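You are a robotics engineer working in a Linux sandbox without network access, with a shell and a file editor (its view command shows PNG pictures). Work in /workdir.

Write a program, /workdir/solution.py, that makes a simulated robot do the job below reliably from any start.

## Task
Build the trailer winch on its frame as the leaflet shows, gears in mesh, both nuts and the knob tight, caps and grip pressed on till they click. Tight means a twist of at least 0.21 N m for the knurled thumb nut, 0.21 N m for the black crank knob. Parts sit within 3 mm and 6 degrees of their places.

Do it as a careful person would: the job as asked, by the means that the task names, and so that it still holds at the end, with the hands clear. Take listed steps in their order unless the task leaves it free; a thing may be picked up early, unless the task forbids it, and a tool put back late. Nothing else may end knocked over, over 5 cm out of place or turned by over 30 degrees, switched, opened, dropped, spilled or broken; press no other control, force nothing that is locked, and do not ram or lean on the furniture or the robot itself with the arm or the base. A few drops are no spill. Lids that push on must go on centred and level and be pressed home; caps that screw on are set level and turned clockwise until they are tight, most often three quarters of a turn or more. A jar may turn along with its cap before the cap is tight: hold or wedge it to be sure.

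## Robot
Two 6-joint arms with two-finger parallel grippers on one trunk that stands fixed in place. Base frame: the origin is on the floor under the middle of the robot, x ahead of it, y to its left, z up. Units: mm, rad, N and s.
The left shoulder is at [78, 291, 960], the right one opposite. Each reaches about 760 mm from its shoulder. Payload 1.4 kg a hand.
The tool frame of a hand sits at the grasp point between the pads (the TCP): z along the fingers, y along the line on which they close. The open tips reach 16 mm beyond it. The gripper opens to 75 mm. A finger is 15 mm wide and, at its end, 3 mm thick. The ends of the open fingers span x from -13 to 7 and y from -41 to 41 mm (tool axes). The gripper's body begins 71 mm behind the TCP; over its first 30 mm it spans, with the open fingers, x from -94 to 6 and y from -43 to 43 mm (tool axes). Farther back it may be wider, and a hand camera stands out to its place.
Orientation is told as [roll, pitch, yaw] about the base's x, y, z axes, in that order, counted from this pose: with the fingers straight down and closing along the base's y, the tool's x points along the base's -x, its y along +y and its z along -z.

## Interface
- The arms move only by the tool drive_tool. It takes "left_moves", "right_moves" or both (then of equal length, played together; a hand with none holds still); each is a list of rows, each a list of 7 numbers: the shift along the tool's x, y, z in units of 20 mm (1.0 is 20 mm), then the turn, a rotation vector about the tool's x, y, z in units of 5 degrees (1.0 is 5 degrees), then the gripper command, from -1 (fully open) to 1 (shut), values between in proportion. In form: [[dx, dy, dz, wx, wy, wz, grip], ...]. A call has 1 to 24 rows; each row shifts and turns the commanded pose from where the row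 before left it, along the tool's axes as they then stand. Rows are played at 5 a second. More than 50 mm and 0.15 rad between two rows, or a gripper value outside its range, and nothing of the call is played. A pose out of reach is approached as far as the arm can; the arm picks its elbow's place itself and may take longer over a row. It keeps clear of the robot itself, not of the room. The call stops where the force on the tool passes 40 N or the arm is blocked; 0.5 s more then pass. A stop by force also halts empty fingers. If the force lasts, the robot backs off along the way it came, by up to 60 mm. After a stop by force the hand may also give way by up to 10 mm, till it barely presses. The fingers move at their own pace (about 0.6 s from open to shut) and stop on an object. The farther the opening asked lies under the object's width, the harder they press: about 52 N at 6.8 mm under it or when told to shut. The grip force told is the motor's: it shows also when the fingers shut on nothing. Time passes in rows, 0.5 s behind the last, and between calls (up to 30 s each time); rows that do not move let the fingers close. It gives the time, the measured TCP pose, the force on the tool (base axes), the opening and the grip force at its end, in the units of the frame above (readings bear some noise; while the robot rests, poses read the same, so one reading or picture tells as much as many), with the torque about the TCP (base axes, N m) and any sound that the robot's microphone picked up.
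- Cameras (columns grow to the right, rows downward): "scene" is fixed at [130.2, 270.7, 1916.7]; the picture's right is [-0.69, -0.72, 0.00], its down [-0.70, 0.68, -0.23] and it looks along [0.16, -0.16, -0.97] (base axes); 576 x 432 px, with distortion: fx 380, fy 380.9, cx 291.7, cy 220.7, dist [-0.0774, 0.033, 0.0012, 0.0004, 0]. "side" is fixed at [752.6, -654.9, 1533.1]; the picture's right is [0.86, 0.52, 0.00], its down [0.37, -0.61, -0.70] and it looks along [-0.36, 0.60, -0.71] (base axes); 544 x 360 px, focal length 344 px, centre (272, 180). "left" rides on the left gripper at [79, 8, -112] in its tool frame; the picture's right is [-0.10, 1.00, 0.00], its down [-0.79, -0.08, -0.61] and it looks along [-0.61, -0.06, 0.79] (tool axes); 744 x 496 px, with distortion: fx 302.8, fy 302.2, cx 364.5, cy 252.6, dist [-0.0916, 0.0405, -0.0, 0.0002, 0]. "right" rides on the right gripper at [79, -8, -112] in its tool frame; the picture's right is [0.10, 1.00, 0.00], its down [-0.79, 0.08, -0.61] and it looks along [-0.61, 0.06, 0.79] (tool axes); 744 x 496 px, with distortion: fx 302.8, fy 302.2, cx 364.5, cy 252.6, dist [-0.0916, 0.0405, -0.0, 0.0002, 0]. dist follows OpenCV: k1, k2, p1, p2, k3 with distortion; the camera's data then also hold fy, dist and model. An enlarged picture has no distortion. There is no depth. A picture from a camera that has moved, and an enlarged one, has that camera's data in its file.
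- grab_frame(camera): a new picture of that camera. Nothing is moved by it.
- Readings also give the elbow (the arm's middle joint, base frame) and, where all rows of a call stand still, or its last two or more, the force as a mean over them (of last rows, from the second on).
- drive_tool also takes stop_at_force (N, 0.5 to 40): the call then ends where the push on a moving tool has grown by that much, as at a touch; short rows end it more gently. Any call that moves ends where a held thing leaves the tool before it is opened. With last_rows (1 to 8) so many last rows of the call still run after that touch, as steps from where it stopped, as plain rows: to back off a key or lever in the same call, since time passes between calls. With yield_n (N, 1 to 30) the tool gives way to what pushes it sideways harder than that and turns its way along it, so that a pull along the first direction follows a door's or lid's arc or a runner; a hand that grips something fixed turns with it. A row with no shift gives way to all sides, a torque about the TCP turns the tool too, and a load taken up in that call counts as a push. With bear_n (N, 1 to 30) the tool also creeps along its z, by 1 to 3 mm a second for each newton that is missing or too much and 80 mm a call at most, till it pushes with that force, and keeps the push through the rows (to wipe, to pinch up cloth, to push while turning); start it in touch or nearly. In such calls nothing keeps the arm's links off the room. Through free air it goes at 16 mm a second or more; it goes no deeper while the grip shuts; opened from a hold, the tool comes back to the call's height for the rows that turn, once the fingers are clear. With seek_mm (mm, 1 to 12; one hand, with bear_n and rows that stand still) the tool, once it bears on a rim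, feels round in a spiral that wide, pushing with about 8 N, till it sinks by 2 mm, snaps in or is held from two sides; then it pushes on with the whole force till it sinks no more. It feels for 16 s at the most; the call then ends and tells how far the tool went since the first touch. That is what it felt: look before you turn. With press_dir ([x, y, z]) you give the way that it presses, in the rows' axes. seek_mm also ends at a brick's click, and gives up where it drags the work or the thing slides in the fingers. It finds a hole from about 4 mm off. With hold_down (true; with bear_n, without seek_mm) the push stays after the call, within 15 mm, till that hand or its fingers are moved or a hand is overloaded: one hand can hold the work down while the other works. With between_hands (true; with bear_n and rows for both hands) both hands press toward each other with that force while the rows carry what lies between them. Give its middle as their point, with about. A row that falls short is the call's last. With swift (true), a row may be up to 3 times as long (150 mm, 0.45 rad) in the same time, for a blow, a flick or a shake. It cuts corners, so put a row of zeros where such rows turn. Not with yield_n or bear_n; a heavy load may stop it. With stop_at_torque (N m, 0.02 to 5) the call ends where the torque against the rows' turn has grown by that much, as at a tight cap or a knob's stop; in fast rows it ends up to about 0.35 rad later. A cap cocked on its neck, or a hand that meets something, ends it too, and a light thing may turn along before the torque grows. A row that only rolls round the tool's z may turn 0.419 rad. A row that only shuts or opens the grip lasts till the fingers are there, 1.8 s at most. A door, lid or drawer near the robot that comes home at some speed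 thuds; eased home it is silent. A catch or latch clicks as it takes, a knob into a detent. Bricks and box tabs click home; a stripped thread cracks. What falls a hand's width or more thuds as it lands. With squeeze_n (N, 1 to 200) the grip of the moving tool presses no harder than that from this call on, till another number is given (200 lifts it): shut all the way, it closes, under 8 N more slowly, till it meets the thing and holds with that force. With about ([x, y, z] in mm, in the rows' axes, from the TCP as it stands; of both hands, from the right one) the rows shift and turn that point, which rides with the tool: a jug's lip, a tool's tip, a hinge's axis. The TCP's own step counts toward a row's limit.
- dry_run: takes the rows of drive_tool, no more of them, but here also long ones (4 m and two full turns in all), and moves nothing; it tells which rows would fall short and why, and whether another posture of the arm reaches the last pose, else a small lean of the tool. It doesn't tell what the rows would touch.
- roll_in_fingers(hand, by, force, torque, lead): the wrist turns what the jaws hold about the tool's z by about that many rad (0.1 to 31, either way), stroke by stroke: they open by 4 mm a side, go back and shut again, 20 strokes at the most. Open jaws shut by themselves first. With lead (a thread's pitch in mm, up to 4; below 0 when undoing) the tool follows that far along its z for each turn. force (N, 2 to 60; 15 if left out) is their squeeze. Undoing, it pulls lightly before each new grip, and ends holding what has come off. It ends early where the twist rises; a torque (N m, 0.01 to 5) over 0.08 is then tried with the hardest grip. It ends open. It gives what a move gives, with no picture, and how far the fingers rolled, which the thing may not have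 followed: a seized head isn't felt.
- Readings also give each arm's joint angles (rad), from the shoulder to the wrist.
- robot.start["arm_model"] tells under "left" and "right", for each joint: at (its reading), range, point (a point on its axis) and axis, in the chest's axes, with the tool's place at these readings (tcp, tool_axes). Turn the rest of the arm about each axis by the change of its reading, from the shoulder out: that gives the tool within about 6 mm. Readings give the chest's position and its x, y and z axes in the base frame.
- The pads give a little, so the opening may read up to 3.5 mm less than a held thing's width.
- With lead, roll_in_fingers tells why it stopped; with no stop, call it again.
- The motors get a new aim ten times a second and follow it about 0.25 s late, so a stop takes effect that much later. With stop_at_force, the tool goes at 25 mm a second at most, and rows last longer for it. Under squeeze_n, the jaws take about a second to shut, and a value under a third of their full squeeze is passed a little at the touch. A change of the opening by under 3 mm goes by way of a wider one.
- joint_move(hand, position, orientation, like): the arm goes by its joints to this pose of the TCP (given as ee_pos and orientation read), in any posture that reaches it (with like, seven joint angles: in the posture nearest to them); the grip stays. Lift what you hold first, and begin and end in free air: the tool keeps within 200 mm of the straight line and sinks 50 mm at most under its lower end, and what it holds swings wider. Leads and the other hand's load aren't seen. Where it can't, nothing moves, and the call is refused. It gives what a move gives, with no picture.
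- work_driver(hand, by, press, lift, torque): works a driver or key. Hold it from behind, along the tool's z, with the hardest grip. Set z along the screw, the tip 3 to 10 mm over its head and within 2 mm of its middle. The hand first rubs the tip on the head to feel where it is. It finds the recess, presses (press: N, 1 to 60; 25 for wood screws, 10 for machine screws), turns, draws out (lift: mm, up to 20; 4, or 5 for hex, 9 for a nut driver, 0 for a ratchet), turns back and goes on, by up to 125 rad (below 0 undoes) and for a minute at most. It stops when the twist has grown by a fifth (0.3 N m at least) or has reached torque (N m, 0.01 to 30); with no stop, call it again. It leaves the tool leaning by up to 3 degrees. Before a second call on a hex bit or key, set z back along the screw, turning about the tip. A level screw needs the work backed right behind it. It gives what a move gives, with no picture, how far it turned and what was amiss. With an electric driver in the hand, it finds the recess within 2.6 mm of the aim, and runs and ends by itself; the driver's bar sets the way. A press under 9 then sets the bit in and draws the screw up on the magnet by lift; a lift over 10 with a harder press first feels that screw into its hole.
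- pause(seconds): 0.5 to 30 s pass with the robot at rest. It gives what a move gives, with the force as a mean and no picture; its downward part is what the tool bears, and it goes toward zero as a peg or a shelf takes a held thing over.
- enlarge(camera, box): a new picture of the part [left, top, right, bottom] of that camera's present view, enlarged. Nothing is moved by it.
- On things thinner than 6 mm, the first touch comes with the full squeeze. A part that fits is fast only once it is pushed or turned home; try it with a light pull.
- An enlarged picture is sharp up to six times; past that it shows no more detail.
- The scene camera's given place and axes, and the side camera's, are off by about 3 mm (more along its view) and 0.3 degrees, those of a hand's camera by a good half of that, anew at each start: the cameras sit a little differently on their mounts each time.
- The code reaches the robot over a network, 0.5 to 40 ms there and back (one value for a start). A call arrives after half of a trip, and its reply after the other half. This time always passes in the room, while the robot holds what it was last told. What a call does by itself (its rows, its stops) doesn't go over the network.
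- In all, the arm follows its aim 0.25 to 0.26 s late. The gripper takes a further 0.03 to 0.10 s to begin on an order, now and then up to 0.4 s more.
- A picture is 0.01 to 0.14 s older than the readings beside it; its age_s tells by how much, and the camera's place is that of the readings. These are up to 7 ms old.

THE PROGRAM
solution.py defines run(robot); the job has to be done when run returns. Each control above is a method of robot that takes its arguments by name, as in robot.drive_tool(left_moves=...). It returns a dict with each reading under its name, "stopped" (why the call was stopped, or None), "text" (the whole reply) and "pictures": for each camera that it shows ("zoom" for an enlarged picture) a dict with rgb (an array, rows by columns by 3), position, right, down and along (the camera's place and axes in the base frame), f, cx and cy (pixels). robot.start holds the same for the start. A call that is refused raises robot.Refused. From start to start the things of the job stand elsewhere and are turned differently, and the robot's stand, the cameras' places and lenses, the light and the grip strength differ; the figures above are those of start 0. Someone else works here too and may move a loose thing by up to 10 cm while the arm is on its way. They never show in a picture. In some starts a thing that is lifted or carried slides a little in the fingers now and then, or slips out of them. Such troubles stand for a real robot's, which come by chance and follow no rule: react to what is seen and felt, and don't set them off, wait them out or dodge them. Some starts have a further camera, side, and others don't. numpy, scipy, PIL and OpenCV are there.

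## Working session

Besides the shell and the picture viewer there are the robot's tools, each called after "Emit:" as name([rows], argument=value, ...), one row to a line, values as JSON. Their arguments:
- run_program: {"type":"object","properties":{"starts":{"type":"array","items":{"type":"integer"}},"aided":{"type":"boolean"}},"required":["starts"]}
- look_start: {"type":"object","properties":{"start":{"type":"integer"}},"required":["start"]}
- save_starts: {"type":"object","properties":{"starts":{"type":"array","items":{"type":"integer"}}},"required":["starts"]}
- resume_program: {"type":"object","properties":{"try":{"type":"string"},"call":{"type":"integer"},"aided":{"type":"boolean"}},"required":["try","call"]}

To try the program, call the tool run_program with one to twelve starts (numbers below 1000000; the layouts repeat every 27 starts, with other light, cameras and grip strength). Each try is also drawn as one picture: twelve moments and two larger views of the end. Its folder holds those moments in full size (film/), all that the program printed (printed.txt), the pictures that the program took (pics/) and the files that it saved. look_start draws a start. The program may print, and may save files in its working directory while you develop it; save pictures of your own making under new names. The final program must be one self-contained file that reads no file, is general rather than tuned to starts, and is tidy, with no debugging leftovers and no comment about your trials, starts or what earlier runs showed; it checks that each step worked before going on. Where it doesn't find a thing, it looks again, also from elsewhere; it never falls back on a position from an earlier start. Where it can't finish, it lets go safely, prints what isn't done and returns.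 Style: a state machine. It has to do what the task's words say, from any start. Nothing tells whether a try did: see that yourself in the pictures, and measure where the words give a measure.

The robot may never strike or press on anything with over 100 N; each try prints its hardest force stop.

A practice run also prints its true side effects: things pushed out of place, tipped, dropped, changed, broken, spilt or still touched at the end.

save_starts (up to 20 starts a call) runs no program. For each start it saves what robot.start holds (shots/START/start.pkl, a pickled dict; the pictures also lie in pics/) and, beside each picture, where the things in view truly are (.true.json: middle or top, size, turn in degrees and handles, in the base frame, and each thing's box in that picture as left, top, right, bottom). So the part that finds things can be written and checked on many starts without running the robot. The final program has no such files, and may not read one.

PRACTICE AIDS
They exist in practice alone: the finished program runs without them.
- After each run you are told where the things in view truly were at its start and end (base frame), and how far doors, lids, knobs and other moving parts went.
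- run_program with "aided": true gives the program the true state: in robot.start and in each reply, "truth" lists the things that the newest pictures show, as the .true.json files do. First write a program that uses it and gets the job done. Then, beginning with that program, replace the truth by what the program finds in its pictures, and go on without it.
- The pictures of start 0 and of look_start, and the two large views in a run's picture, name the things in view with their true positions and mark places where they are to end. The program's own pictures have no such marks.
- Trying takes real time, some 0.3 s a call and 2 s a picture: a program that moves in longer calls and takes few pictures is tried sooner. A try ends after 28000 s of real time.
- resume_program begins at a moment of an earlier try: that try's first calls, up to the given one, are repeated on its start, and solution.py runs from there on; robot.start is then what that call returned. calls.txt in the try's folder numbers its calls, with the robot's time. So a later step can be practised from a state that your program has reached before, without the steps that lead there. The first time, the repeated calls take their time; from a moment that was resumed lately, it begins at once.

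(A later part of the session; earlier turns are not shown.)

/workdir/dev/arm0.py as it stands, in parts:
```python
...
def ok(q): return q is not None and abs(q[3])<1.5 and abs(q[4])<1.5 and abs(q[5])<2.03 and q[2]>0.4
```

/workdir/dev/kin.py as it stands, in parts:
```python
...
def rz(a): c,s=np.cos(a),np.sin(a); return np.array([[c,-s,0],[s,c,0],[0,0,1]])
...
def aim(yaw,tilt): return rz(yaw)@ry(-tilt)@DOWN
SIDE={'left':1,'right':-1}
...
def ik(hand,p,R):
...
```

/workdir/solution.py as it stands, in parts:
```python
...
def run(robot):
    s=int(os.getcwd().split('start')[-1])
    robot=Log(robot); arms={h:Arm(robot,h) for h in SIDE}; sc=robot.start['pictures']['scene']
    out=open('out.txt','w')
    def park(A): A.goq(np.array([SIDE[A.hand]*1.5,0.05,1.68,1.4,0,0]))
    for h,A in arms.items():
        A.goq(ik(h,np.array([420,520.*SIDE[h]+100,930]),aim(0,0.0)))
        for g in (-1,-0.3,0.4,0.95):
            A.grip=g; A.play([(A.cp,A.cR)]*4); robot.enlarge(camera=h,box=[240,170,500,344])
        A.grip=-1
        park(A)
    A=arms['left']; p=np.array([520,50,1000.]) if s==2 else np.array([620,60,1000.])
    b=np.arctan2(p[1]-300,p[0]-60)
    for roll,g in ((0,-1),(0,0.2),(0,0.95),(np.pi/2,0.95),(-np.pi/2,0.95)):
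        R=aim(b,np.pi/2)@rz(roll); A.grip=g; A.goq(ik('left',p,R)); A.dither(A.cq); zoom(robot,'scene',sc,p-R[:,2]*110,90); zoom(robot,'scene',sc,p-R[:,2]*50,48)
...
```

```bash
cd /workdir && cat src/a_geometry.py src/b_shapes.py src/c_parts.py src/d_vision.py
```

```text
"""Builds the trailer winch on its frame, step by step as the leaflet shows."""
import itertools
from dataclasses import dataclass

import cv2
import numpy as np

cv2.setNumThreads(1)

# ---------------------------------------------------------------- geometry
# Lengths are in mm, angles in rad, and a pose is a 4 x 4 matrix.

DEG = np.pi / 180
UP = np.array([0.0, 0.0, 1.0])
FINGERS_DOWN = np.diag([-1.0, 1.0, -1.0])
BENCH_Z = 740.0


def rx(a):
    c, s = np.cos(a), np.sin(a)
    return np.array([[1, 0, 0], [0, c, -s], [0, s, c]])


def ry(a):
    c, s = np.cos(a), np.sin(a)
    return np.array([[c, 0, s], [0, 1, 0], [-s, 0, c]])


def rz(a):
    c, s = np.cos(a), np.sin(a)
    return np.array([[c, -s, 0], [s, c, 0], [0, 0, 1]])


def rot(vector):
    return cv2.Rodrigues(np.array(vector, float))[0]


def rotvec(matrix):
    m = np.array(matrix[:3, :3])
    half = np.array([m[2, 1] - m[1, 2], m[0, 2] - m[2, 0], m[1, 0] - m[0, 1]]) / 2
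    sine, cosine = np.linalg.norm(half), (np.trace(m) - 1) / 2
    if cosine < -0.9:
        return cv2.Rodrigues(m)[0].ravel()
    return half * (np.arctan2(sine, cosine) / sine if sine > 1e-12 else 1.0)


def pose(position=(0, 0, 0), axes=None):
    out = np.eye(4)
    out[:3, 3] = position
    if axes is not None:
        out[:3, :3] = axes
    return out


def upright(x, y, z, yaw=0.0):
    return pose((x, y, z), rz(yaw))


def inv(p):
    return pose(-p[:3, :3].T @ p[:3, 3], p[:3, :3].T)


def apply(p, points):
    return np.asarray(points, float) @ p[:3, :3].T + p[:3, 3]


def shifted(p, by):
    return pose(by) @ p


def raised(p, height):
    return shifted(p, UP * height)


def turned(p, centre, axes):
    """The pose p after a turn about a point, both given in p's outer frame."""
    return pose(centre, axes) @ pose(-np.asarray(centre, float)) @ p


def nudge(step):
    """A small motion (shift, rotation vector) as a pose."""
    return pose(step[:3], rot(step[3:]))


def step_of(p):
    return np.r_[p[:3, 3], rotvec(p)]


def between(a, b, share):
    return pose(a[:3, 3] + (b[:3, 3] - a[:3, 3]) * share,
                a[:3, :3] @ rot(rotvec(inv(a) @ b) * share))


def yaw_of(p):
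    return np.arctan2(p[1, 0] - p[0, 1], p[0, 0] + p[1, 1])


def lean_of(p):
    return np.arccos(np.clip(p[2, 2], -1, 1))


def wrap(angle, period=2 * np.pi):
    return (angle + period / 2) % period - period / 2


def norm(v):
    return np.linalg.norm(v, axis=-1)


def unit(v):
    return v / np.maximum(norm(v), 1e-9)[..., None]
from a_geometry import *


# ------------------------------------------------------------------ shapes

def polar(radii, angles, at=(0, 0)):
    return np.stack([radii * np.cos(angles), radii * np.sin(angles)], -1) + at


def circle(radius, at=(0, 0)):
    return polar(radius, np.arange(0, 360, 4) * DEG, at)


def hexagon(across):
    return polar(across / np.sqrt(3), np.arange(30, 390, 60) * DEG)


def rounded(length, width, radius=0.0, at=(0, 0)):
    x, y = length / 2 - radius, width / 2 - radius
    arc = np.linspace(0, 90, 9 if radius else 1)
    return np.vstack([polar(radius, (arc + 90 * i) * DEG, corner) for i, corner
                      in enumerate([(x, y), (-x, y), (-x, -y), (x, -y)])]) + at


def toothed(count, profile, phase=0.0):
    """An outline that repeats a profile of (share of the pitch, radius)."""
    share, radii = np.array(profile).T
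    angles = (np.arange(count)[:, None] + share).ravel() * 2 * np.pi / count
    return polar(np.tile(radii, count), angles + phase)


class Shape:
    """The edges that a camera sees on a thing, and the solids that it fills."""

    def __init__(self, spacing=0.7):
        self.spacing = spacing
        self.rims = np.zeros((0, 6))      # point, direction
        self.flanks = np.zeros((0, 4))    # point on a rod's axis, radius
        self.rods = np.zeros((0, 5))      # x, y, radius, foot, top
        self.boxes = np.zeros((0, 6))     # low corner, high corner

    def edge(self, corners):
        corners = np.array(corners, float)
        legs = np.diff(corners, axis=0)
        run = np.r_[0, np.cumsum(norm(legs))]
        count = max(int(run[-1] / self.spacing), 2)
        at = (np.arange(count) + 0.5) * run[-1] / count
        leg = np.searchsorted(run, at) - 1
        way = unit(legs)[leg]
        points = corners[leg] + way * (at - run[leg])[:, None]
        self.rims = np.vstack([self.rims, np.hstack([points, way])])
        return self

    def rim(self, outline, *heights):
        loop = np.vstack([outline, outline[:1]])
        for z in heights:
            self.edge(np.c_[loop, np.full(len(loop), z)])
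        return self

    def flank(self, radius, foot, top, at=(0, 0)):
        new = [(*at, z, radius) for z in np.arange(foot + 0.8, top - 0.8, self.spacing)]
        self.flanks = np.vstack([self.flanks, *new])
        return self

    def core(self, radius, foot, top, at=(0, 0)):
        self.rods = np.vstack([self.rods, (*at, radius, foot, top)])
        return self

    def rod(self, radius, foot, top, at=(0, 0)):
        self.rim(circle(radius, at), foot, top)
        return self.flank(radius, foot, top, at).core(radius, foot, top, at)

    def pin(self, radius, foot, top, end, taper, at=(0, 0)):
        """A rod that narrows to the radius `end` over its last `taper` mm."""
        self.rim(circle(radius, at), foot).rim(circle(end, at), top)
        self.flank(radius, foot, top - taper, at).core(radius, foot, top - taper, at)
        return self.core(end, top - taper - 1, top, at)

    def box(self, low, high):
        self.boxes = np.vstack([self.boxes, (*low, *high)])
        return self

    def slab(self, length, width, radius, foot, top, at=(0, 0)):
        self.rim(rounded(length, width, radius, at), foot, top)
        for half in {(length / 2, width / 2 - radius), (length / 2 - radius, width / 2)}:
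            self.box((*np.subtract(at, half), foot), (*np.add(at, half), top))
        return self

    def edges_from(self, eye):
        """Points and directions of all edges, with the rods' flanks as seen from there."""
        centre, radius = self.flanks[:, :3], self.flanks[:, 3:]
        away = (eye - centre) * (1, 1, 0)
        share = np.minimum(radius / np.maximum(norm(away), 1e-6)[:, None], 1)
        base = centre + unit(away) * radius * share
        side = np.cross(UP, unit(away)) * radius * np.sqrt(1 - share ** 2)
        return (np.vstack([self.rims[:, :3], base + side, base - side]),
                np.vstack([self.rims[:, 3:], np.tile(UP, (2 * len(base), 1))]))

    def hides(self, points, eye, margin):
        """Which points lie behind the solids, these grown by the margin."""
        ray = eye - points
        ray[np.abs(ray) < 1e-6] = 1e-6
        hidden = np.zeros(len(points), bool)
        flat = np.sum(ray[:, :2] ** 2, 1)
        for x, y, radius, foot, top in self.rods:
            a = (foot - margin - points[:, 2]) / ray[:, 2]
            b = (top + margin - points[:, 2]) / ray[:, 2]
            enter, leave = np.maximum(np.minimum(a, b), 0), np.minimum(np.maximum(a, b), 1)
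            off = points[:, :2] - (x, y)
            near = np.clip(-np.sum(off * ray[:, :2], 1) / flat, enter, leave)
            hidden |= (enter < leave) & (norm(off + ray[:, :2] * near[:, None]) < radius + margin)
        for box in self.boxes:
            a, b = (box[:3] - margin - points) / ray, (box[3:] + margin - points) / ray
            enter = np.maximum(np.minimum(a, b).max(1), 0)
            hidden |= enter < np.minimum(np.maximum(a, b).min(1), 1)
        return hidden

    def distance(self, points):
        """How far each point lies outside the solids."""
        best = np.full(len(points), np.inf)
        for x, y, radius, foot, top in self.rods:
            out = np.c_[norm(points[:, :2] - (x, y)) - radius,
                        np.maximum(foot - points[:, 2], points[:, 2] - top)]
            best = np.minimum(best, norm(np.maximum(out, 0)) + np.minimum(out.max(1), 0))
        for box in self.boxes:
            out = np.maximum(box[:3] - points, points - box[3:])
            best = np.minimum(best, norm(np.maximum(out, 0)) + np.minimum(out.max(1), 0))
        return best


@dataclass(eq=False)
class Thing:
    kind: str
    pose: np.ndarray

    @property
    def shape(self):
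        return SHAPES[self.kind]

    @property
    def at(self):
        return self.pose[:3, 3]

SHAPES = {}
from b_shapes import *

FP = dict(wl=270, ww=120, wt=-4, wb=-23, pl=249.8, pw=113.9, pr=12, su=105, sh=84.7, se=2.5, sr=4, au=-30, ah=83.5, ar=6, ae=4.8, hu=32.5, hr=7.25, pu=72, pv=-20, ph=11.7, pph=29.6, tu=52, tv=-31, th=19.3, cu=110, cv=44, cr=4.4, cz=1.5, lu=62, lv=40, ll=55, lw=14, lz=0.3)
def frame_shape(**k):
    g = type('P', (), {**FP, **k})
    s = Shape(1.0).slab(g.wl, g.ww, 3, g.wb, g.wt).slab(g.pl, g.pw, g.pr, g.wt, 0)
    s.rim(rounded(g.ll, g.lw, 0, (g.lu, g.lv)), g.lz).rim(circle(g.hr, (g.hu, 0)), 0)
    for u in (-1, 1):
        s.pin(g.sr, 0, g.sh, g.se, 3, (u * g.su, 0))
        for v in (-1, 1): s.rim(circle(g.cr, (u * g.cu, v * g.cv)), g.cz)
    s.pin(g.ar, 0, g.ah, g.ae, 1.2, (g.au, 0)).pin(8, 0, g.ph, 7.3, 0.8, (g.pu, g.pv)).pin(4, g.ph, g.pph, 3, 1.2, (g.pu, g.pv))
    return s.pin(3, 0, g.th, 2.2, 0.8, (g.tu, g.tv))
SHAPES['frame'] = frame_shape()
from c_parts import *


# ------------------------------------------------------------------ vision

class View:
    """A picture with its lens, and the pose that its camera is believed to have."""

    def __init__(self, picture, camera=None):
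        self.rgb = np.asarray(picture["rgb"], np.float32)
        self.size = np.array(self.rgb.shape[1::-1])
        self.focal = np.array([picture["f"], picture.get("fy", picture["f"])])
        self.centre = np.array([picture["cx"], picture["cy"]]) - 0.5
        self.dist = np.array(picture.get("dist", np.zeros(5)), float)
        u, _, v = np.linalg.svd(np.array([picture[k] for k in ("right", "down", "along")]).T)
        self.told = pose(picture["position"], u @ v)
        self.camera = self.told if camera is None else camera
        self._grain = {}

    def pixels(self, points):
        return self.lens(apply(inv(self.camera), points))

    def lens(self, local):
        xy = local[..., :2] / np.maximum(local[..., 2:], 1.0)
        if self.dist.any():
            k1, k2, p1, p2, k3 = self.dist
            x, y = xy[..., 0], xy[..., 1]
            r2 = np.minimum(x * x + y * y, 9)
            gain = 1 + r2 * (k1 + r2 * (k2 + r2 * k3))
            xy = np.stack([x * gain + 2 * p1 * x * y + p2 * (r2 + 2 * x * x),
                           y * gain + p1 * (r2 + 2 * y * y) + 2 * p2 * x * y], -1)
        return xy * self.focal + self.centre

    def inside(self, pixels, margin=4):
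        return np.all((pixels >= margin) & (pixels <= self.size - 1 - margin), -1)

    def sample(self, pixels, image=None):
        grid = np.asarray(pixels, np.float32).reshape(len(pixels), -1, 2)
        out = cv2.remap(self.rgb if image is None else image, grid, None,
                        cv2.INTER_LINEAR, borderMode=cv2.BORDER_REPLICATE)
        return out.reshape(*pixels.shape[:-1], -1)

    def grain(self, blur):
        """Edge strength and direction at each pixel, as cos and sin of the doubled angle."""
        if blur not in self._grain:
            soft = cv2.GaussianBlur(self.rgb, (0, 0), 0.9)
            gx = cv2.Sobel(soft, -1, 1, 0, scale=0.125)
            gy = cv2.Sobel(soft, -1, 0, 1, scale=0.125)
            field = np.dstack([np.sum(gx * gx - gy * gy, 2), np.sum(2 * gx * gy, 2)])
            power = np.hypot(field[..., 0], field[..., 1])
            peak = cv2.dilate(power, np.ones((3, 3), np.uint8))
            field /= (peak + 25.0)[..., None]
            self._grain[blur] = cv2.GaussianBlur(field, (0, 0), blur) * np.hypot(1, blur)
        return self._grain[blur]

    def edges_of(self, things, others=(), gap=3.0):
        """The things' edges that show in this picture: points, directions and owners."""
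        eye = self.camera[:3, 3]
        found = [(np.zeros((0, 3)), np.zeros((0, 3)), np.zeros(0, int))]
        for index, thing in enumerate(things):
            points, ways = thing.shape.edges_from(apply(inv(thing.pose), eye))
            points, ways = apply(thing.pose, points), ways @ thing.pose[:3, :3].T
            at = self.pixels(points)
            keep = self.inside(at) & ((points - eye) @ self.camera[:3, 2] > 25)
            run = norm(self.pixels(points + ways * thing.shape.spacing) - at) * keep
            keep &= np.diff(np.floor(np.cumsum(run) / gap), prepend=0) > 0
            found.append((points[keep], ways[keep], np.full(keep.sum(), index)))
        points, ways, owner = (np.concatenate(part) for part in zip(*found))
        for index, thing in enumerate([*things, *(t for t in others if t not in things)]):
            back = inv(thing.pose)
            keep = ~thing.shape.hides(apply(back, points), apply(back, eye), -0.3)
            points, ways, owner = points[keep], ways[keep], owner[keep]
        return points, ways, owner

    def normals(self, points, ways):
        at = self.pixels(points)
        along = unit(self.pixels(points + ways * 0.2) - at)
        return at, along[..., ::-1] * (1, -1)

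    def support(self, points, ways, blur=0.8):
        """How well the picture bears out each edge point, from -1 to 1."""
        at, n = self.normals(points, ways)
        field = self.sample(at, self.grain(blur))
        agree = field[..., 0] * (n[..., 0] ** 2 - n[..., 1] ** 2) + field[..., 1] * 2 * n.prod(-1)
        return np.minimum(agree, 1) * self.inside(at, 1)

    def best_shift(self, points, ways, reach, blur):
        """The shift in pixels that lays the edges best on the picture, and its support."""
        at, n = self.normals(points, ways)
        weight = np.c_[n[:, 0] ** 2 - n[:, 1] ** 2, 2 * n.prod(1)].astype(np.float32)
        stride = max(int(blur), 1)
        reach = int(np.ceil(reach / stride)) * stride
        field = np.pad(self.grain(blur), ((reach, reach), (reach, reach), (0, 0)))
        cos, sin = field[..., 0], field[..., 1]
        total = np.zeros((2 * reach // stride + 1,) * 2, np.float32)
        keep = self.inside(at, 0)
        for (x, y), (c, s) in zip(np.rint(at[keep]).astype(int), weight[keep]):
            window = np.s_[y:y + 2 * reach + 1:stride, x:x + 2 * reach + 1:stride]
            total += c * cos[window] + s * sin[window]
        row, column = np.unravel_index(np.argmax(total), total.shape)
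        return np.array([column, row]) * stride - reach, total.max() / max(len(at), 1)

    def crossings(self, at, normal, reach):
        """Offset of the likeliest edge across each point, and how sure that is."""
        steps = np.arange(-reach - 2, reach + 2.1, 0.5)
        line = at[:, None] + normal[:, None] * steps[:, None]
        along = normal[:, None, ::-1] * (1, -1)
        profile = sum(self.sample(line + along * k) for k in (-1.2, 0, 1.2)) / 3
        slope = norm(profile[:, 3:] - profile[:, :-3])
        left, middle, right = slope[:, :-2], slope[:, 1:-1], slope[:, 2:]
        bend = np.minimum(left - 2 * middle + right, -1e-3)
        offset = steps[2:-3] + 0.25 + np.clip(0.25 * (left - right) / bend, -0.25, 0.25)
        merit = np.where((middle >= left) & (middle > right), middle, 0)
        choice = np.argmax(merit ** 0.7 * np.exp(-1.2 * (offset / reach) ** 2), 1)
        rows = np.arange(len(at))
        strength = merit[rows, choice]
        return offset[rows, choice], strength ** 2 / (strength ** 2 + 14.0 ** 2)


@dataclass
class Fit:
    motion: np.ndarray    # moves the things, in the outer frame, onto the picture
    spread: np.ndarray    # covariance of that motion in the pivot's frame
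    support: float
    count: int


def align(view, points, ways, pivot, doubt, motion=None, reaches=(6, 4, 3, 2, 2)):
    """Moves edges as one body onto the picture's; `doubt` is their spread about the pivot."""
    doubt = np.asarray(doubt, float)
    prior = np.linalg.inv(doubt) if doubt.ndim == 2 else np.diag(doubt ** -2)
    motion = np.eye(4) if motion is None else motion
    if len(points) < 8:
        return Fit(motion, np.linalg.inv(prior), 0.0, 0)
    local, local_ways = apply(inv(pivot), points), ways @ pivot[:3, :3]
    step = step_of(inv(pivot) @ motion @ pivot)
    probes = np.diag([0.01] * 3 + [1e-4] * 3)
    for reach in reaches:
        now = pivot @ nudge(step)
        at, normal = view.normals(apply(now, local), local_ways @ now[:3, :3].T)
        offset, sure = view.crossings(at, normal, reach)
        sure = sure * view.inside(at, 2)
        slopes = np.stack([np.sum((view.pixels(apply(pivot @ nudge(step + d), local)) - at)
                                  * normal, 1) / d.max() for d in probes], 1)
        change = np.zeros(6)
        for scale in (0.6, 0.35, 0.25, 0.25):
            rest = (offset - slopes @ change) / (scale * reach)
            weighted = slopes.T * sure / (1 + rest ** 2 / 2) ** 2
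            information = weighted @ slopes + prior
            change = np.linalg.solve(information, weighted @ offset - prior @ step)
        step = step + change
    now = pivot @ nudge(step)
    support = view.support(apply(now, local), local_ways @ now[:3, :3].T).mean()
    return Fit(now @ inv(pivot), np.linalg.inv(information), float(support), len(points))


def swing_search(view, points, ways, angle):
    """The turn about the camera, up to that angle, that lays the edges best on the picture."""
    thin = np.s_[::max(len(points) // 350, 1)]
    tries = []
    for roll in np.linspace(-angle, angle, 2 * int(angle / (1.3 * DEG)) + 3)[1:-1]:
        motion = view.camera @ pose(axes=rz(roll)) @ inv(view.camera)
        moved = apply(motion, points[thin])
        shift, support = view.best_shift(moved, ways[thin] @ motion[:3, :3].T,
                                         1.25 * angle * view.focal[0], 3.0)
        tries.append((support, shift, motion, moved))
    _, shift, motion, moved = max(tries, key=lambda t: t[0])
    local = apply(inv(view.camera), moved)
    before = local / local[:, 2:]
    u, _, v = np.linalg.svd(unit(before + (*(shift / view.focal), 0)).T @ unit(before))
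    axes = u @ np.diag([1, 1, np.linalg.det(u @ v)]) @ v
    return view.camera @ pose(axes=axes) @ inv(view.camera) @ motion
```

```bash
cd /workdir && cat dev/kin.py dev/arm0.py dev/cam.py dev/util.py dev/sheet.py dev/tune.py dev/t4.py
```

```text
import numpy as np
from scipy.spatial.transform import Rotation
DOWN = np.diag([-1.0, 1.0, -1.0])
def rot(v): return Rotation.from_rotvec(v).as_matrix()
def rotvec(R): return Rotation.from_matrix(R).as_rotvec()
def rx(a): c,s=np.cos(a),np.sin(a); return np.array([[1,0,0],[0,c,-s],[0,s,c]])
def ry(a): c,s=np.cos(a),np.sin(a); return np.array([[c,0,s],[0,1,0],[-s,0,c]])
def rz(a): c,s=np.cos(a),np.sin(a); return np.array([[c,-s,0],[s,c,0],[0,0,1]])
def from_rpy(o): return rz(o[2])@ry(o[1])@rx(o[0])@DOWN
def aim(yaw,tilt): return rz(yaw)@ry(-tilt)@DOWN
SIDE={'left':1,'right':-1}
def canon(hand,q):
    s=SIDE[hand]
    return np.array([-s*q[0],q[1],q[3],q[4],s*(q[5]-np.pi/2),-s*q[6]])
L=[20.,264.,252.24,0.24017,74.,166.3,44.]
def fk(hand,a,L=L,frames=False):
    p=np.array([60.,300.*SIDE[hand],960.]); R=rz(a[0]); P=[p];A=[R[:,2]]
    p=p+R[:,0]*L[0]; P.append(p);A.append(R[:,1]); R=R@ry(a[1])
    p=p+R[:,2]*L[1]; P.append(p);A.append(R[:,1]); R=R@ry(a[2])
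    p=p+(R@ry(-L[3]))[:,2]*L[2]; P.append(p);A.append(R[:,1]); R=R@ry(a[3])
    p=p+R[:,2]*L[4]; P.append(p);A.append(-R[:,0]); R=R@rx(-a[4])
    P.append(p);A.append(R[:,2]); R=R@rz(a[5])
    p=p+R[:,2]*L[5]+R[:,0]*L[6]
    if frames: return p,R,np.array(P),np.array(A)
    return p,R
def ik(hand,p,R):
    w=p-R[:,2]*L[5]-R[:,0]*L[6]-np.array([60.,300.*SIDE[hand],960.])
    a0=np.arctan2(w[1],w[0]); M=rz(-a0)@R
    pitch=np.arctan2(M[0,2],M[2,2])%(2*np.pi); a4=np.arcsin(M[1,2])
    N=rx(a4)@ry(-pitch)@M; a5=np.arctan2(N[1,0],N[0,0])
    r=np.hypot(w[0],w[1])-L[0]-L[4]*np.sin(pitch); h=w[2]-L[4]*np.cos(pitch)
    c=(r*r+h*h-L[1]**2-L[2]**2)/(2*L[1]*L[2])
    if abs(c)>1: return None
    e=np.arccos(c); a1=np.arctan2(r,h)-np.arctan2(L[2]*np.sin(e),L[1]+L[2]*np.cos(e))
    a2=e+L[3]
    return np.array([a0,a1,a2,pitch-a1-a2,a4,a5])
def jac(hand,a):
    p,R,P,A=fk(hand,a,frames=True)
    return np.vstack([np.cross(A,p-P).T,A.T])
import pickle,time
from kin import *
np.set_printoptions(precision=2,suppress=True,linewidth=200)
class Log:
    def __init__(s,robot): s.r=robot; s.log=[]; s.start=robot.start; s.Refused=robot.Refused
    def __getattr__(s,n):
        def f(**k):
            r=getattr(s.r,n)(**k); s.log.append((n,k,{a:b for a,b in r.items() if a!='pictures'})); return r
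        return f
    def save(s): pickle.dump(s.log,open('log.pkl','wb'))
BAND=np.array([6,16,14,13,10,10])*1e-3
class Arm:
    def __init__(s,robot,hand):
        s.robot,s.hand=robot,hand; s.read(robot.start); s.cp,s.cR=s.p.copy(),s.R.copy(); s.grip=-1
    def read(s,r):
        h=s.hand; s.p=np.array(r[h+'_ee_pos']); s.R=from_rpy(r[h+'_orientation']); s.q=canon(h,r[h+'_joint angles']); s.f=np.array(r[h+'_contact_force']); s.w=r[h+'_grip_width']; s.r=r
    @property
    def cq(s): return ik(s.hand,s.cp,s.cR)
    def play(s,poses,**k):
        for i in range(0,len(poses),24):
            rows=[]
            for p,R in poses[i:i+24]:
                rows.append([*(s.cR.T@(p-s.cp)/20),*(rotvec(s.cR.T@R)/np.radians(5)),s.grip]); s.cp,s.cR=p,R
            r=s.robot.drive_tool(**{s.hand+'_moves':np.array(rows).tolist()},**k); s.read(r)
            if r['stopped'] or 'out of reach' in r['text']: print('!!',r['stopped'],[l for l in r['text'].split('\n') if 'reach' in l])
        return r
    def jpath(s,q,q0=None):
        if q0 is None: q0=s.cq
        for n in range(1,200):
            t=np.arange(0,n+1)/n
            P=[fk(s.hand,q0+(q-q0)*u) for u in t]
            if all(np.linalg.norm(a[0]-b[0])<35 and np.linalg.norm(rotvec(a[1].T@b[1]))<0.14 for a,b in zip(P,P[1:])): return P[1:]
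    def goq(s,q): return s.play(s.jpath(q))
    def line(s,p,R,step=30,**k):
        w=rotvec(s.cR.T@R); n=int(max(np.linalg.norm(p-s.cp)/step,np.linalg.norm(w)/0.14))+1
        return s.play([(s.cp+(p-s.cp)*u,s.cR@rot(w*u)) for u in np.arange(1,n+1)/n],**k)
    def dither(s,q,amp=1.5,n=10,hold=1):
        P=[]
        for k in range(n): P+=[fk(s.hand,q+BAND*amp*(1-k/n)*(-1)**k*np.array([1,1,-1,-1,-1,1]))]*hold
        return s.play(P+[fk(s.hand,q)])
def ok(q): return q is not None and abs(q[3])<1.5 and abs(q[4])<1.5 and abs(q[5])<2.03 and q[2]>0.4
import json, numpy as np, cv2
def load(path):
    d=json.load(open(path.replace('.png','.json')))
    d['rgb']=cv2.imread(path)[:,:,::-1].copy()
    return d
def camR(c): return np.array([c['right'],c['down'],c['along']],float)
def proj(c,P):
    P=np.asarray(P,float); q=(P-np.array(c['position']))@camR(c).T
    x=q[...,0]/q[...,2]; y=q[...,1]/q[...,2]
    if 'dist' in c:
        k1,k2,p1,p2,k3=c['dist']; r2=x*x+y*y; g=1+k1*r2+k2*r2*r2+k3*r2**3
        x,y=x*g+2*p1*x*y+p2*(r2+2*x*x), y*g+p1*(r2+2*y*y)+2*p2*x*y
    return np.stack([c['f']*x+c['cx'],c.get('fy',c['f'])*y+c['cy']],-1)
def ray(c,uv):
    uv=np.asarray(uv,float); x=(uv[...,0]-c['cx'])/c['f']; y=(uv[...,1]-c['cy'])/c.get('fy',c['f'])
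    if 'dist' in c:
        k1,k2,p1,p2,k3=c['dist']; x0,y0=x,y
        for _ in range(20):
            r2=x*x+y*y; g=1+k1*r2+k2*r2*r2+k3*r2**3
            x,y=(x0-2*p1*x*y-p2*(r2+2*x*x))/g,(y0-p1*(r2+2*y*y)-2*p2*x*y)/g
    d=np.stack([x,y,np.ones_like(x)],-1)@camR(c)
    return d/np.linalg.norm(d,axis=-1,keepdims=True)
def onz(c,uv,z):
    d=ray(c,uv); o=np.array(c['position']); return o+d*((z-o[2])/d[...,2])[...,None]
def tri(obs):
    A=np.zeros((3,3));b=np.zeros(3)
    for c,uv in obs:
        d=ray(c,uv);M=np.eye(3)-np.outer(d,d);A+=M;b+=M@np.array(c['position'])
    return np.linalg.solve(A,b)
import sys,glob,json,pickle,os,re
sys.path[:0]=['/workdir/src','/workdir/dev']
import numpy as np,cv2
np.set_printoptions(precision=2,suppress=True,linewidth=200)
from cam import load
from sheet import sheet
def draw(view,things,others=(),scale=1,col=(0,0,255),im=None):
    if im is None: im=cv2.resize(view.rgb[:,:,::-1].astype(np.uint8),None,fx=scale,fy=scale,interpolation=cv2.INTER_CUBIC)
    P,W,_=view.edges_of(things,others)
    for x,y in (view.pixels(P)+0.5)*scale-0.5: cv2.circle(im,(int(x*16),int(y*16)),14,col,-1,cv2.LINE_AA,4)
    return im
import sys,cv2,numpy as np,os
def sheet(ims,out,cols=3,w=600,labels=None):
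    T=[]
    for i,im in enumerate(ims):
        lab=labels[i] if labels else ''
        if isinstance(im,str): lab=lab or os.path.basename(im); im=cv2.imread(im)
        h=int(w*2/3); s=min(w/im.shape[1],h/im.shape[0]); r=cv2.resize(im,None,fx=s,fy=s,interpolation=cv2.INTER_AREA if s<1 else cv2.INTER_CUBIC)[:h,:w]
        t=np.zeros((h,w,3),np.uint8); t[:r.shape[0],:r.shape[1]]=r; cv2.putText(t,lab,(4,16),0,0.5,(0,255,255),1); T.append(t)
    while len(T)%cols: T.append(T[0]*0)
    cv2.imwrite(out,np.vstack([np.hstack(T[i:i+cols]) for i in range(0,len(T),cols)]))
if __name__=='__main__':
    sheet(sys.argv[4:],sys.argv[1],int(sys.argv[2]),int(sys.argv[3]))
from util import *
from d_vision import *
from scipy.spatial import cKDTree
def scan(kind,fn,par,obs,key,vals):
    sc=[]
    for x in vals:
        SHAPES[kind]=fn(**{**par,key:x}); t=0
        for v,th in obs:
            P,W,_=v.edges_of([th],gap=1.5); t+=(v.support(P,W)-0.35).sum()
        sc.append(t)
    par[key]=float(vals[int(np.argmax(sc))]); SHAPES[kind]=fn(**par); print(key,par[key],np.round(np.array(sc)-max(sc)).astype(int))
def tune(kind,fn,par,obs,keys,doubt,its=(4,3,2,2,2)):
    for reach in its:
        base=SHAPES[kind]=fn(**par); alt=[fn(**{**par,k:par[k]+0.05}) for k in keys]
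        H=np.eye(len(keys))*4; g=np.zeros(len(keys))
        for v,th in obs:
            P,W,_=v.edges_of([th])
            if not hasattr(th,'p0'): th.p0=th.pose.copy()
            m=th.pose@inv(th.p0); f=align(v,apply(inv(m),P),W@m[:3,:3],th.p0,doubt,m,reaches=(reach,reach)); th.pose=f.motion@th.p0; th.sup=f.support
            P,W,_=v.edges_of([th]); at,n=v.normals(P,W); off,sure=v.crossings(at,n,reach); w=sure/(1+(off/(0.3*reach))**2/2)**2
            Lc=apply(inv(th.pose),P); eye=apply(inv(th.pose),v.camera[:3,3]); J=[]
            for a in alt:
                Q,QW=a.edges_from(eye); d,i=cKDTree(np.c_[Q,QW*0.5]).query(np.c_[Lc,W@th.pose[:3,:3]*0.5]); D=Q[i]-Lc; T=unit(QW[i]+W@th.pose[:3,:3]); D-=T*np.sum(D*T,1)[:,None]; D[norm(D)>0.08]=0
                J.append(np.sum((v.pixels(apply(th.pose,Lc+D))-at)*n,1)/0.05)
            J=np.array(J).T
            C=np.stack([np.sum((v.pixels(apply(th.pose@nudge(d),Lc))-at)*n,1)/d.max() for d in np.diag([.01]*3+[1e-4]*3)],1)
            A=np.linalg.inv((C.T*w)@C+np.diag(np.array(doubt,float)**-2)); B=(J.T*w)@C
            H+=(J.T*w)@J-B@A@B.T; g+=(J.T*w)@off
        d=np.linalg.solve(H,g)
        for k,x in zip(keys,d): par[k]=round(float(par[k]+x),2)
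    SHAPES[kind]=fn(**par)
    print(kind,{k:par[k] for k in keys},np.array([th.sup for v,th in obs]))
from util import *
from d_vision import *
import kin
from scipy.optimize import least_squares
D=pickle.load(open('dev/t3.pkl','rb'))
def tau(h,q):
    p,R,P,A=kin.fk(h,q,frames=True)
    ms=[(1.2,(P[1]+P[2])/2,1),(1.0,(P[2]+P[3])/2,2),(0.45,(P[3]+P[4])/2,3),(0.4,P[4]+R[:,2]*20,4),(0.6,P[4]+R[:,2]*80,5)]
    return np.array([sum(m*9.81e-3*np.cross(c-P[j],-UP)@A[j] for m,c,l in ms if l>=j) for j in range(6)])
for name,sg in [('off',[.1]*6+[1e-7]*4+[3]*3+[.004]*3+[8]*3+[1e-6]*2+[1e-4]*3),('grav',[.1]*6+[.01]*4+[3]*3+[.004]*3+[8]*3+[1e-6]*2+[1e-4]*3),('all',[.1]*6+[.01]*4+[3]*3+[.004]*3+[8]*3+[.01]*2+[3]*3)]:
  sg=np.array(sg); print(name)
  for (s,h),L in D.items():
    M=pose(np.mean([(inv(l[0])@l[1])[:3,3] for l in L],0),(inv(L[0][0])@L[0][1])[:3,:3]); M=M@nudge(np.mean([step_of(inv(M)@inv(l[0])@l[1]) for l in L],0))
    Q=[kin.ik(h,*(lambda T:(T[:3,3],T[:3,:3]))(l[1]@inv(M))) for l in L]; G=[tau(h,q) for q in Q]
    def res(y,raw=False):
        x=y*sg; o=[]
        for q,g,l in zip(Q,G,L):
            Ls=np.array(kin.L); Ls[[1,2,4]]+=x[21:24]
            T=pose(*kin.fk(h,q+x[:6]+np.r_[0,x[6:10],0]*g,Ls)); T=shifted(turned(T,(60,300*kin.SIDE[h],900),rot([*x[19:21],0])),x[16:19])
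            Tt=l[2]@inv(M@nudge(x[10:16])); o.append(np.r_[Tt[:3,3]-T[:3,3],rotvec(inv(T)@Tt)*200])
        return np.array(o) if raw else np.r_[np.ravel(o)/0.3,y]
    r=least_squares(res,np.zeros(len(sg)),loss='soft_l1',f_scale=2); x=r.x*sg; e=res(r.x,True)
    print(s,h[0],len(L),'rms',1.48*np.median(abs(e),0),'off',x[:6]/DEG,*(['c',x[6:10]*1000,'m',x[10:13],'b',x[16:19]] if name=='grav' else [x[19:21]/DEG,x[21:]] if name=='all' else []))
```

View /workdir/view/leaf.png

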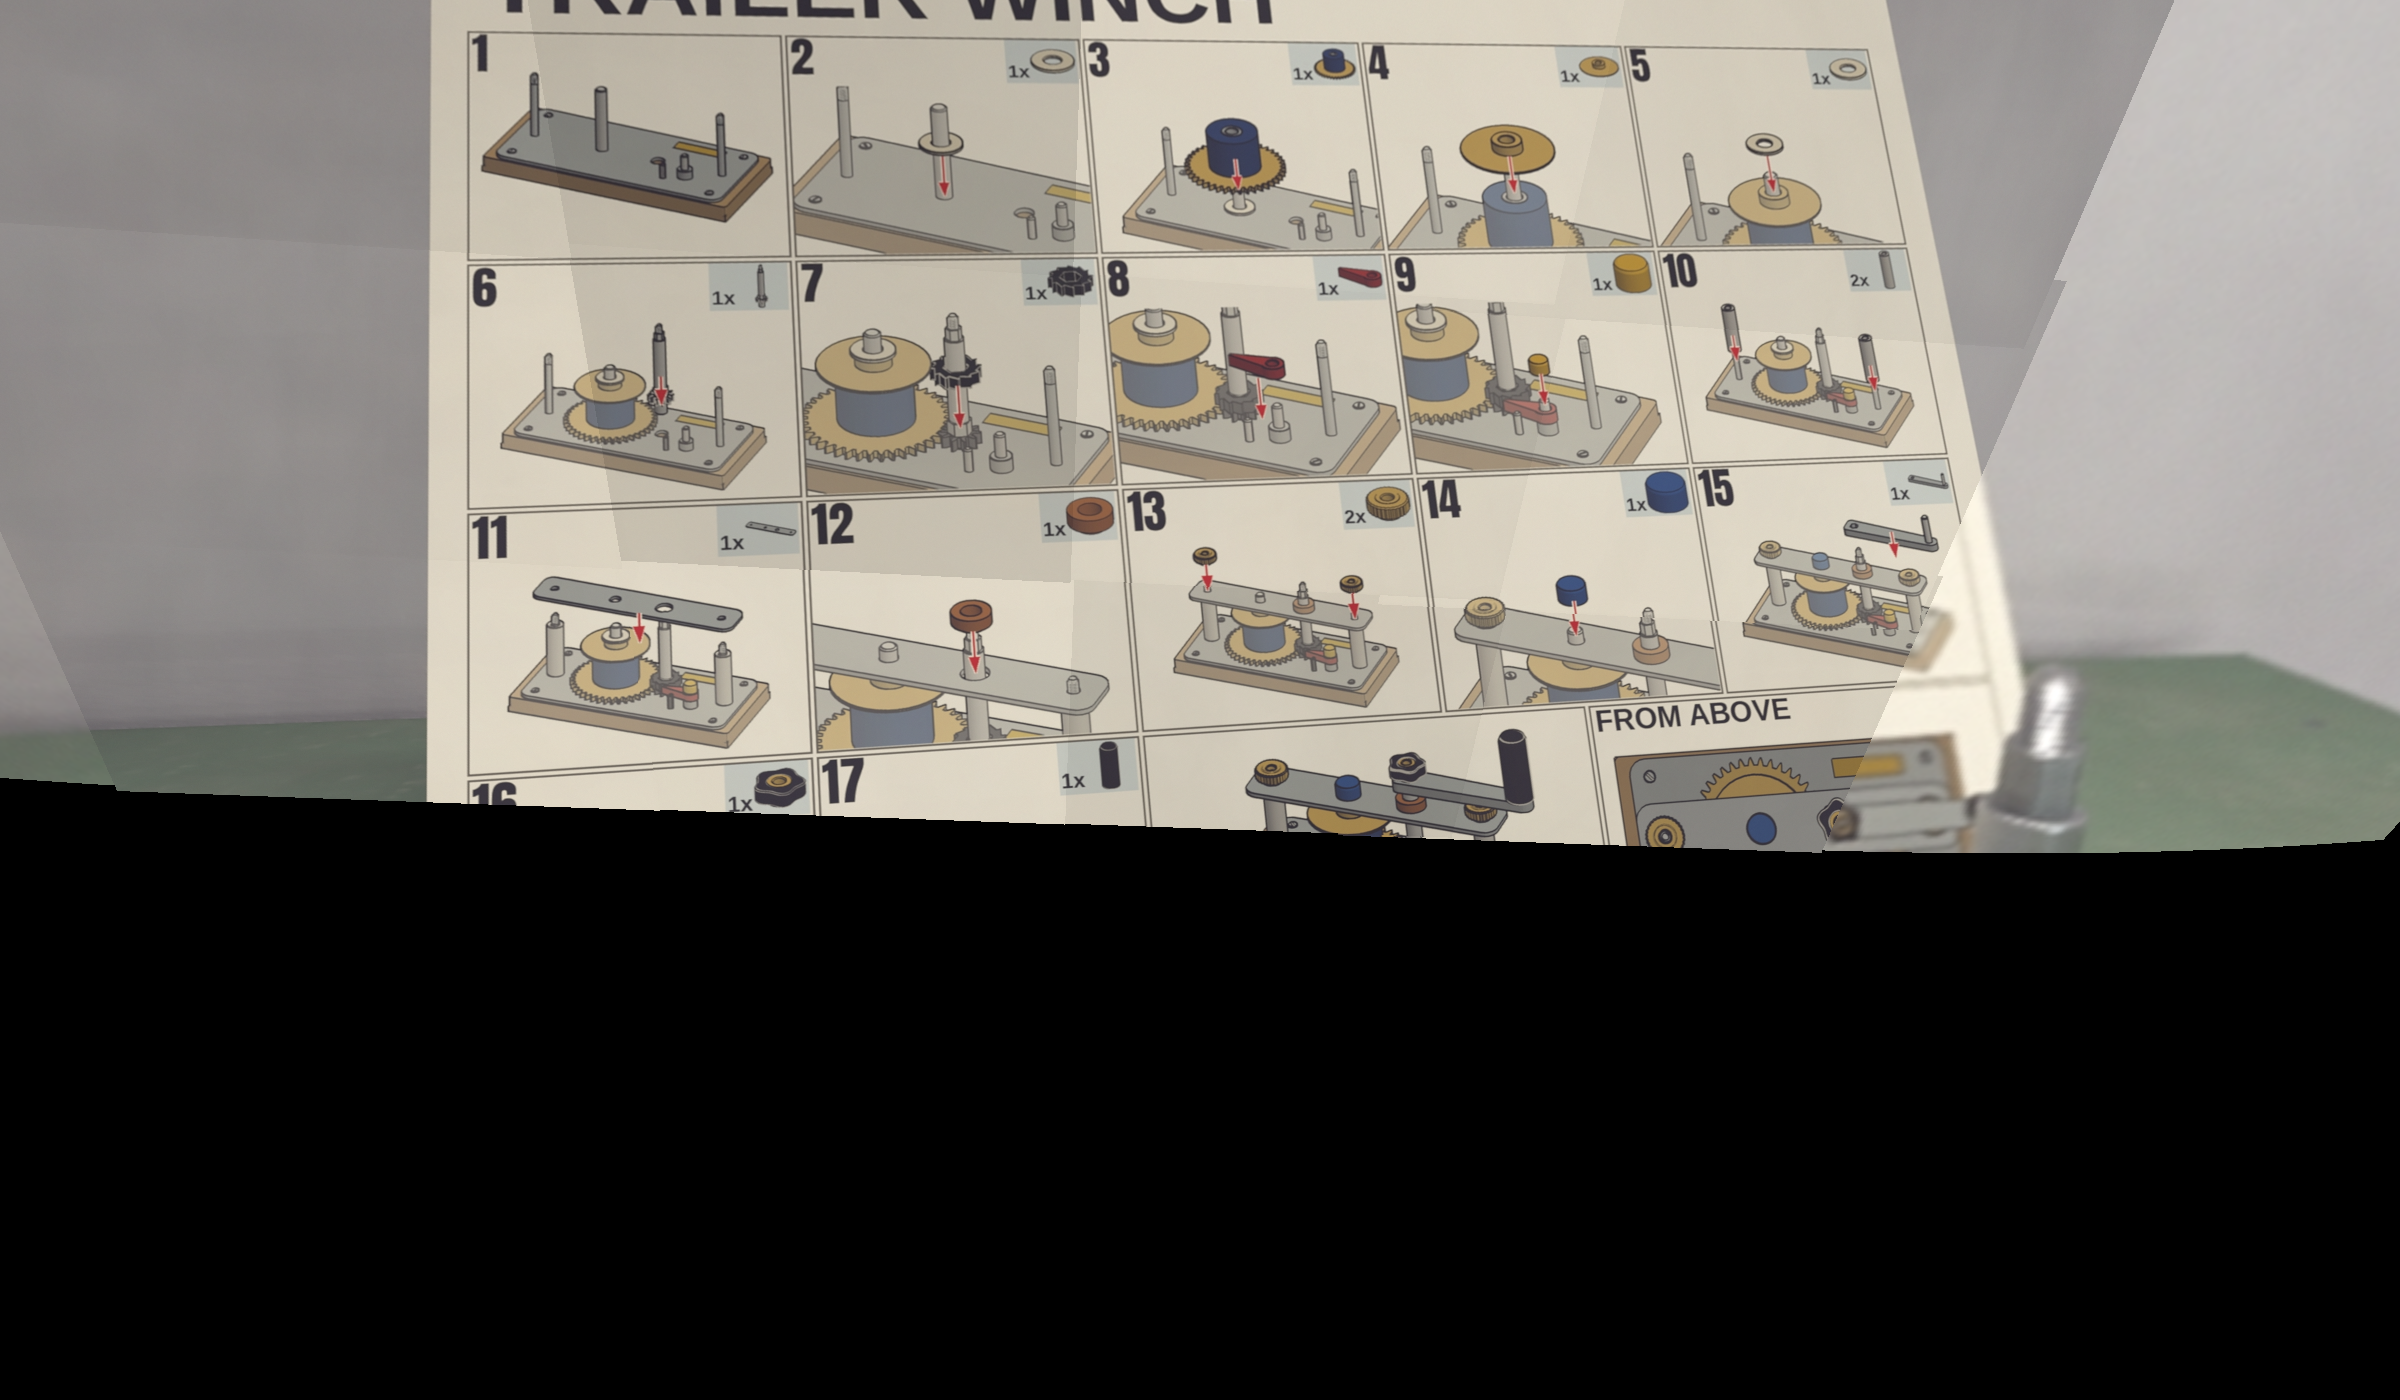

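View /workdir/start0/pics/000_side.png

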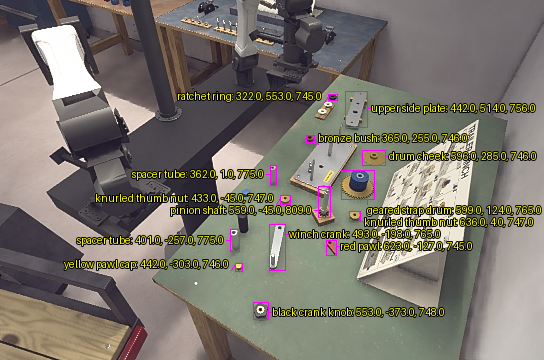

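```bash
cd /workdir && sed -i 's/np.array(\[420,520.\*SIDE\[h\]+100,930\])/np.array([330,420.*SIDE[h],950])/' solution.py && python3 -c "
import sys; sys.path.insert(0,'dev')
from arm0 import *
for h in SIDE: print(ik(h,np.array([330,420.*SIDE[h],950]),aim(0,0.)))
for p in (np.array([520,50,1000.]),np.array([620,60,1000.])):
    b=np.arctan2(p[1]-300,p[0]-60)
    for roll in (0,np.pi/2,-np.pi/2): print(ik('left',p,aim(b,np.pi/2)@rz(roll)))
for s in (1,2):
    rng=np.random.default_rng(s)
    print([ok(ik('left',np.array([450,150,950])+rng.uniform(-1,1,3)*[60,100,20],aim(-.3,.5))) for i in range(14)])
"
```

```text
[0.37 0.25 1.66 1.23 0.   0.37]
[-0.37  0.25  1.66  1.23  0.   -0.37]
[-0.5   0.29  2.25 -0.97 -0.    0.  ]
[-0.62  0.44  2.29 -1.15  0.12  1.57]
[-0.38  0.44  2.29 -1.15 -0.12 -1.57]
[-0.4   0.56  1.84 -0.83 -0.    0.  ]
[-0.5   0.66  1.87 -0.97  0.1   1.57]
[-0.31  0.66  1.87 -0.97 -0.1  -1.57]
[np.True_, np.True_, np.True_, np.True_, np.True_, np.True_, np.True_, np.True_, np.True_, np.True_, np.True_, np.True_, np.True_, np.True_]
[np.True_, np.True_, np.True_, np.True_, np.True_, np.True_, np.True_, np.True_, np.True_, np.True_, np.True_, np.True_, np.True_, np.True_]
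```

Emit:
run_program(starts=[1,2])

```text
start 1: the program ran to its end; ended at 196 s after 125 calls; force stops 0; side effects: none; picture: runs/010_start1/film.png
truly, at the start (base frame, mm): nylon thrust washer middle [352.0, 271.0, 760.0], turned -95.0 degrees; nylon thrust washer middle [347.0, 215.0, 760.0], turned -95.0 degrees; geared strap drum middle [343.0, 65.0, 765.0], turned -62.0 degrees; drum cheek middle [681.0, 391.0, 746.0], turned 65.0 degrees; pinion shaft middle [511.0, -220.0, 809.0], turned -80.0 degrees; ratchet ring middle [375.0, 466.0, 745.0], turned 110.0 degrees; red pawl middle [585.0, -145.0, 745.0], turned 159.0 degrees; spacer tube middle [328.0, -44.0, 775.0], turned -157.0 degrees; spacer tube middle [558.0, -380.0, 775.0], turned -124.0 degrees; upper side plate middle [453.0, 294.0, 756.0], turned -80.0 degrees; bronze bush middle [358.0, 385.0, 746.0], turned -43.0 degrees; winch crank middle [381.0, -380.0, 765.0], turned 151.0 degrees; knurled thumb nut middle [446.0, -255.0, 747.0], turned 63.0 degrees; knurled thumb nut middle [616.0, -388.0, 747.0], turned -17.0 degrees; black crank knob middle [626.0, -233.0, 748.0], turned 72.0 degrees; yellow pawl cap middle [385.0, -451.0, 746.0], turned -26.0 degrees
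truly, at the end (base frame, mm): nylon thrust washer middle [352.0, 271.0, 760.0], turned -95.0 degrees; nylon thrust washer middle [347.0, 215.0, 760.0], turned -95.0 degrees; geared strap drum middle [343.0, 65.0, 765.0], turned -62.0 degrees; drum cheek middle [681.0, 391.0, 746.0], turned 65.0 degrees; pinion shaft middle [511.0, -220.0, 809.0], turned -80.0 degrees; ratchet ring middle [375.0, 466.0, 745.0], turned 110.0 degrees; red pawl middle [585.0, -145.0, 745.0], turned 159.0 degrees; spacer tube middle [328.0, -44.0, 775.0], turned -157.0 degrees; spacer tube middle [558.0, -380.0, 775.0], turned -124.0 degrees; upper side plate middle [453.0, 294.0, 756.0], turned -80.0 degrees; bronze bush middle [358.0, 385.0, 746.0], turned -43.0 degrees; winch crank middle [381.0, -380.0, 765.0], turned 151.0 degrees; knurled thumb nut middle [446.0, -255.0, 747.0], turned 63.0 degrees; knurled thumb nut middle [616.0, -388.0, 747.0], turned -17.0 degrees; black crank knob middle [626.0, -233.0, 748.0], turned 72.0 degrees; yellow pawl cap middle [385.0, -451.0, 746.0], turned -26.0 degrees

start 2: the program ran to its end; ended at 196 s after 125 calls; force stops 0; side effects: none; picture: runs/010_start2/film.png
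truly, at the start (base frame, mm): nylon thrust washer middle [319.0, 336.0, 760.0], turned -114.0 degrees; nylon thrust washer middle [297.0, 285.0, 760.0], turned -114.0 degrees; geared strap drum middle [299.0, 80.0, 765.0], turned -43.0 degrees; drum cheek middle [602.0, 244.0, 746.0], turned 99.0 degrees; pinion shaft middle [488.0, -184.0, 809.0], turned -80.0 degrees; ratchet ring middle [269.0, 429.0, 745.0], turned 118.0 degrees; red pawl middle [576.0, -211.0, 745.0], turned -48.0 degrees; spacer tube middle [429.0, -391.0, 775.0], turned -121.0 degrees; spacer tube middle [615.0, -331.0, 775.0], turned 117.0 degrees; upper side plate middle [417.0, 343.0, 756.0], turned -103.0 degrees; bronze bush middle [361.0, 545.0, 746.0], turned 120.0 degrees; winch crank middle [376.0, -228.0, 765.0], turned -68.0 degrees; knurled thumb nut middle [529.0, -78.0, 747.0], turned -178.0 degrees; knurled thumb nut middle [441.0, -340.0, 747.0], turned -167.0 degrees; black crank knob middle [546.0, -370.0, 748.0], turned 76.0 degrees; yellow pawl cap middle [573.0, -481.0, 746.0], turned -137.0 degrees
truly, at the end (base frame, mm): nylon thrust washer middle [319.0, 336.0, 760.0], turned -114.0 degrees; nylon thrust washer middle [297.0, 285.0, 760.0], turned -114.0 degrees; geared strap drum middle [299.0, 80.0, 765.0], turned -43.0 degrees; drum cheek middle [602.0, 244.0, 746.0], turned 99.0 degrees; pinion shaft middle [488.0, -184.0, 809.0], turned -80.0 degrees; ratchet ring middle [269.0, 429.0, 745.0], turned 118.0 degrees; red pawl middle [576.0, -211.0, 745.0], turned -48.0 degrees; spacer tube middle [429.0, -391.0, 775.0], turned -121.0 degrees; spacer tube middle [615.0, -331.0, 775.0], turned 117.0 degrees; upper side plate middle [417.0, 343.0, 756.0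], turned -103.0 degrees; bronze bush middle [361.0, 545.0, 746.0], turned 120.0 degrees; winch crank middle [376.0, -228.0, 765.0], turned -68.0 degrees; knurled thumb nut middle [529.0, -78.0, 747.0], turned -178.0 degrees; knurled thumb nut middle [441.0, -340.0, 747.0], turned -167.0 degrees; black crank knob middle [546.0, -370.0, 748.0], turned 76.0 degrees; yellow pawl cap middle [573.0, -481.0, 746.0], turned -137.0 degrees
```

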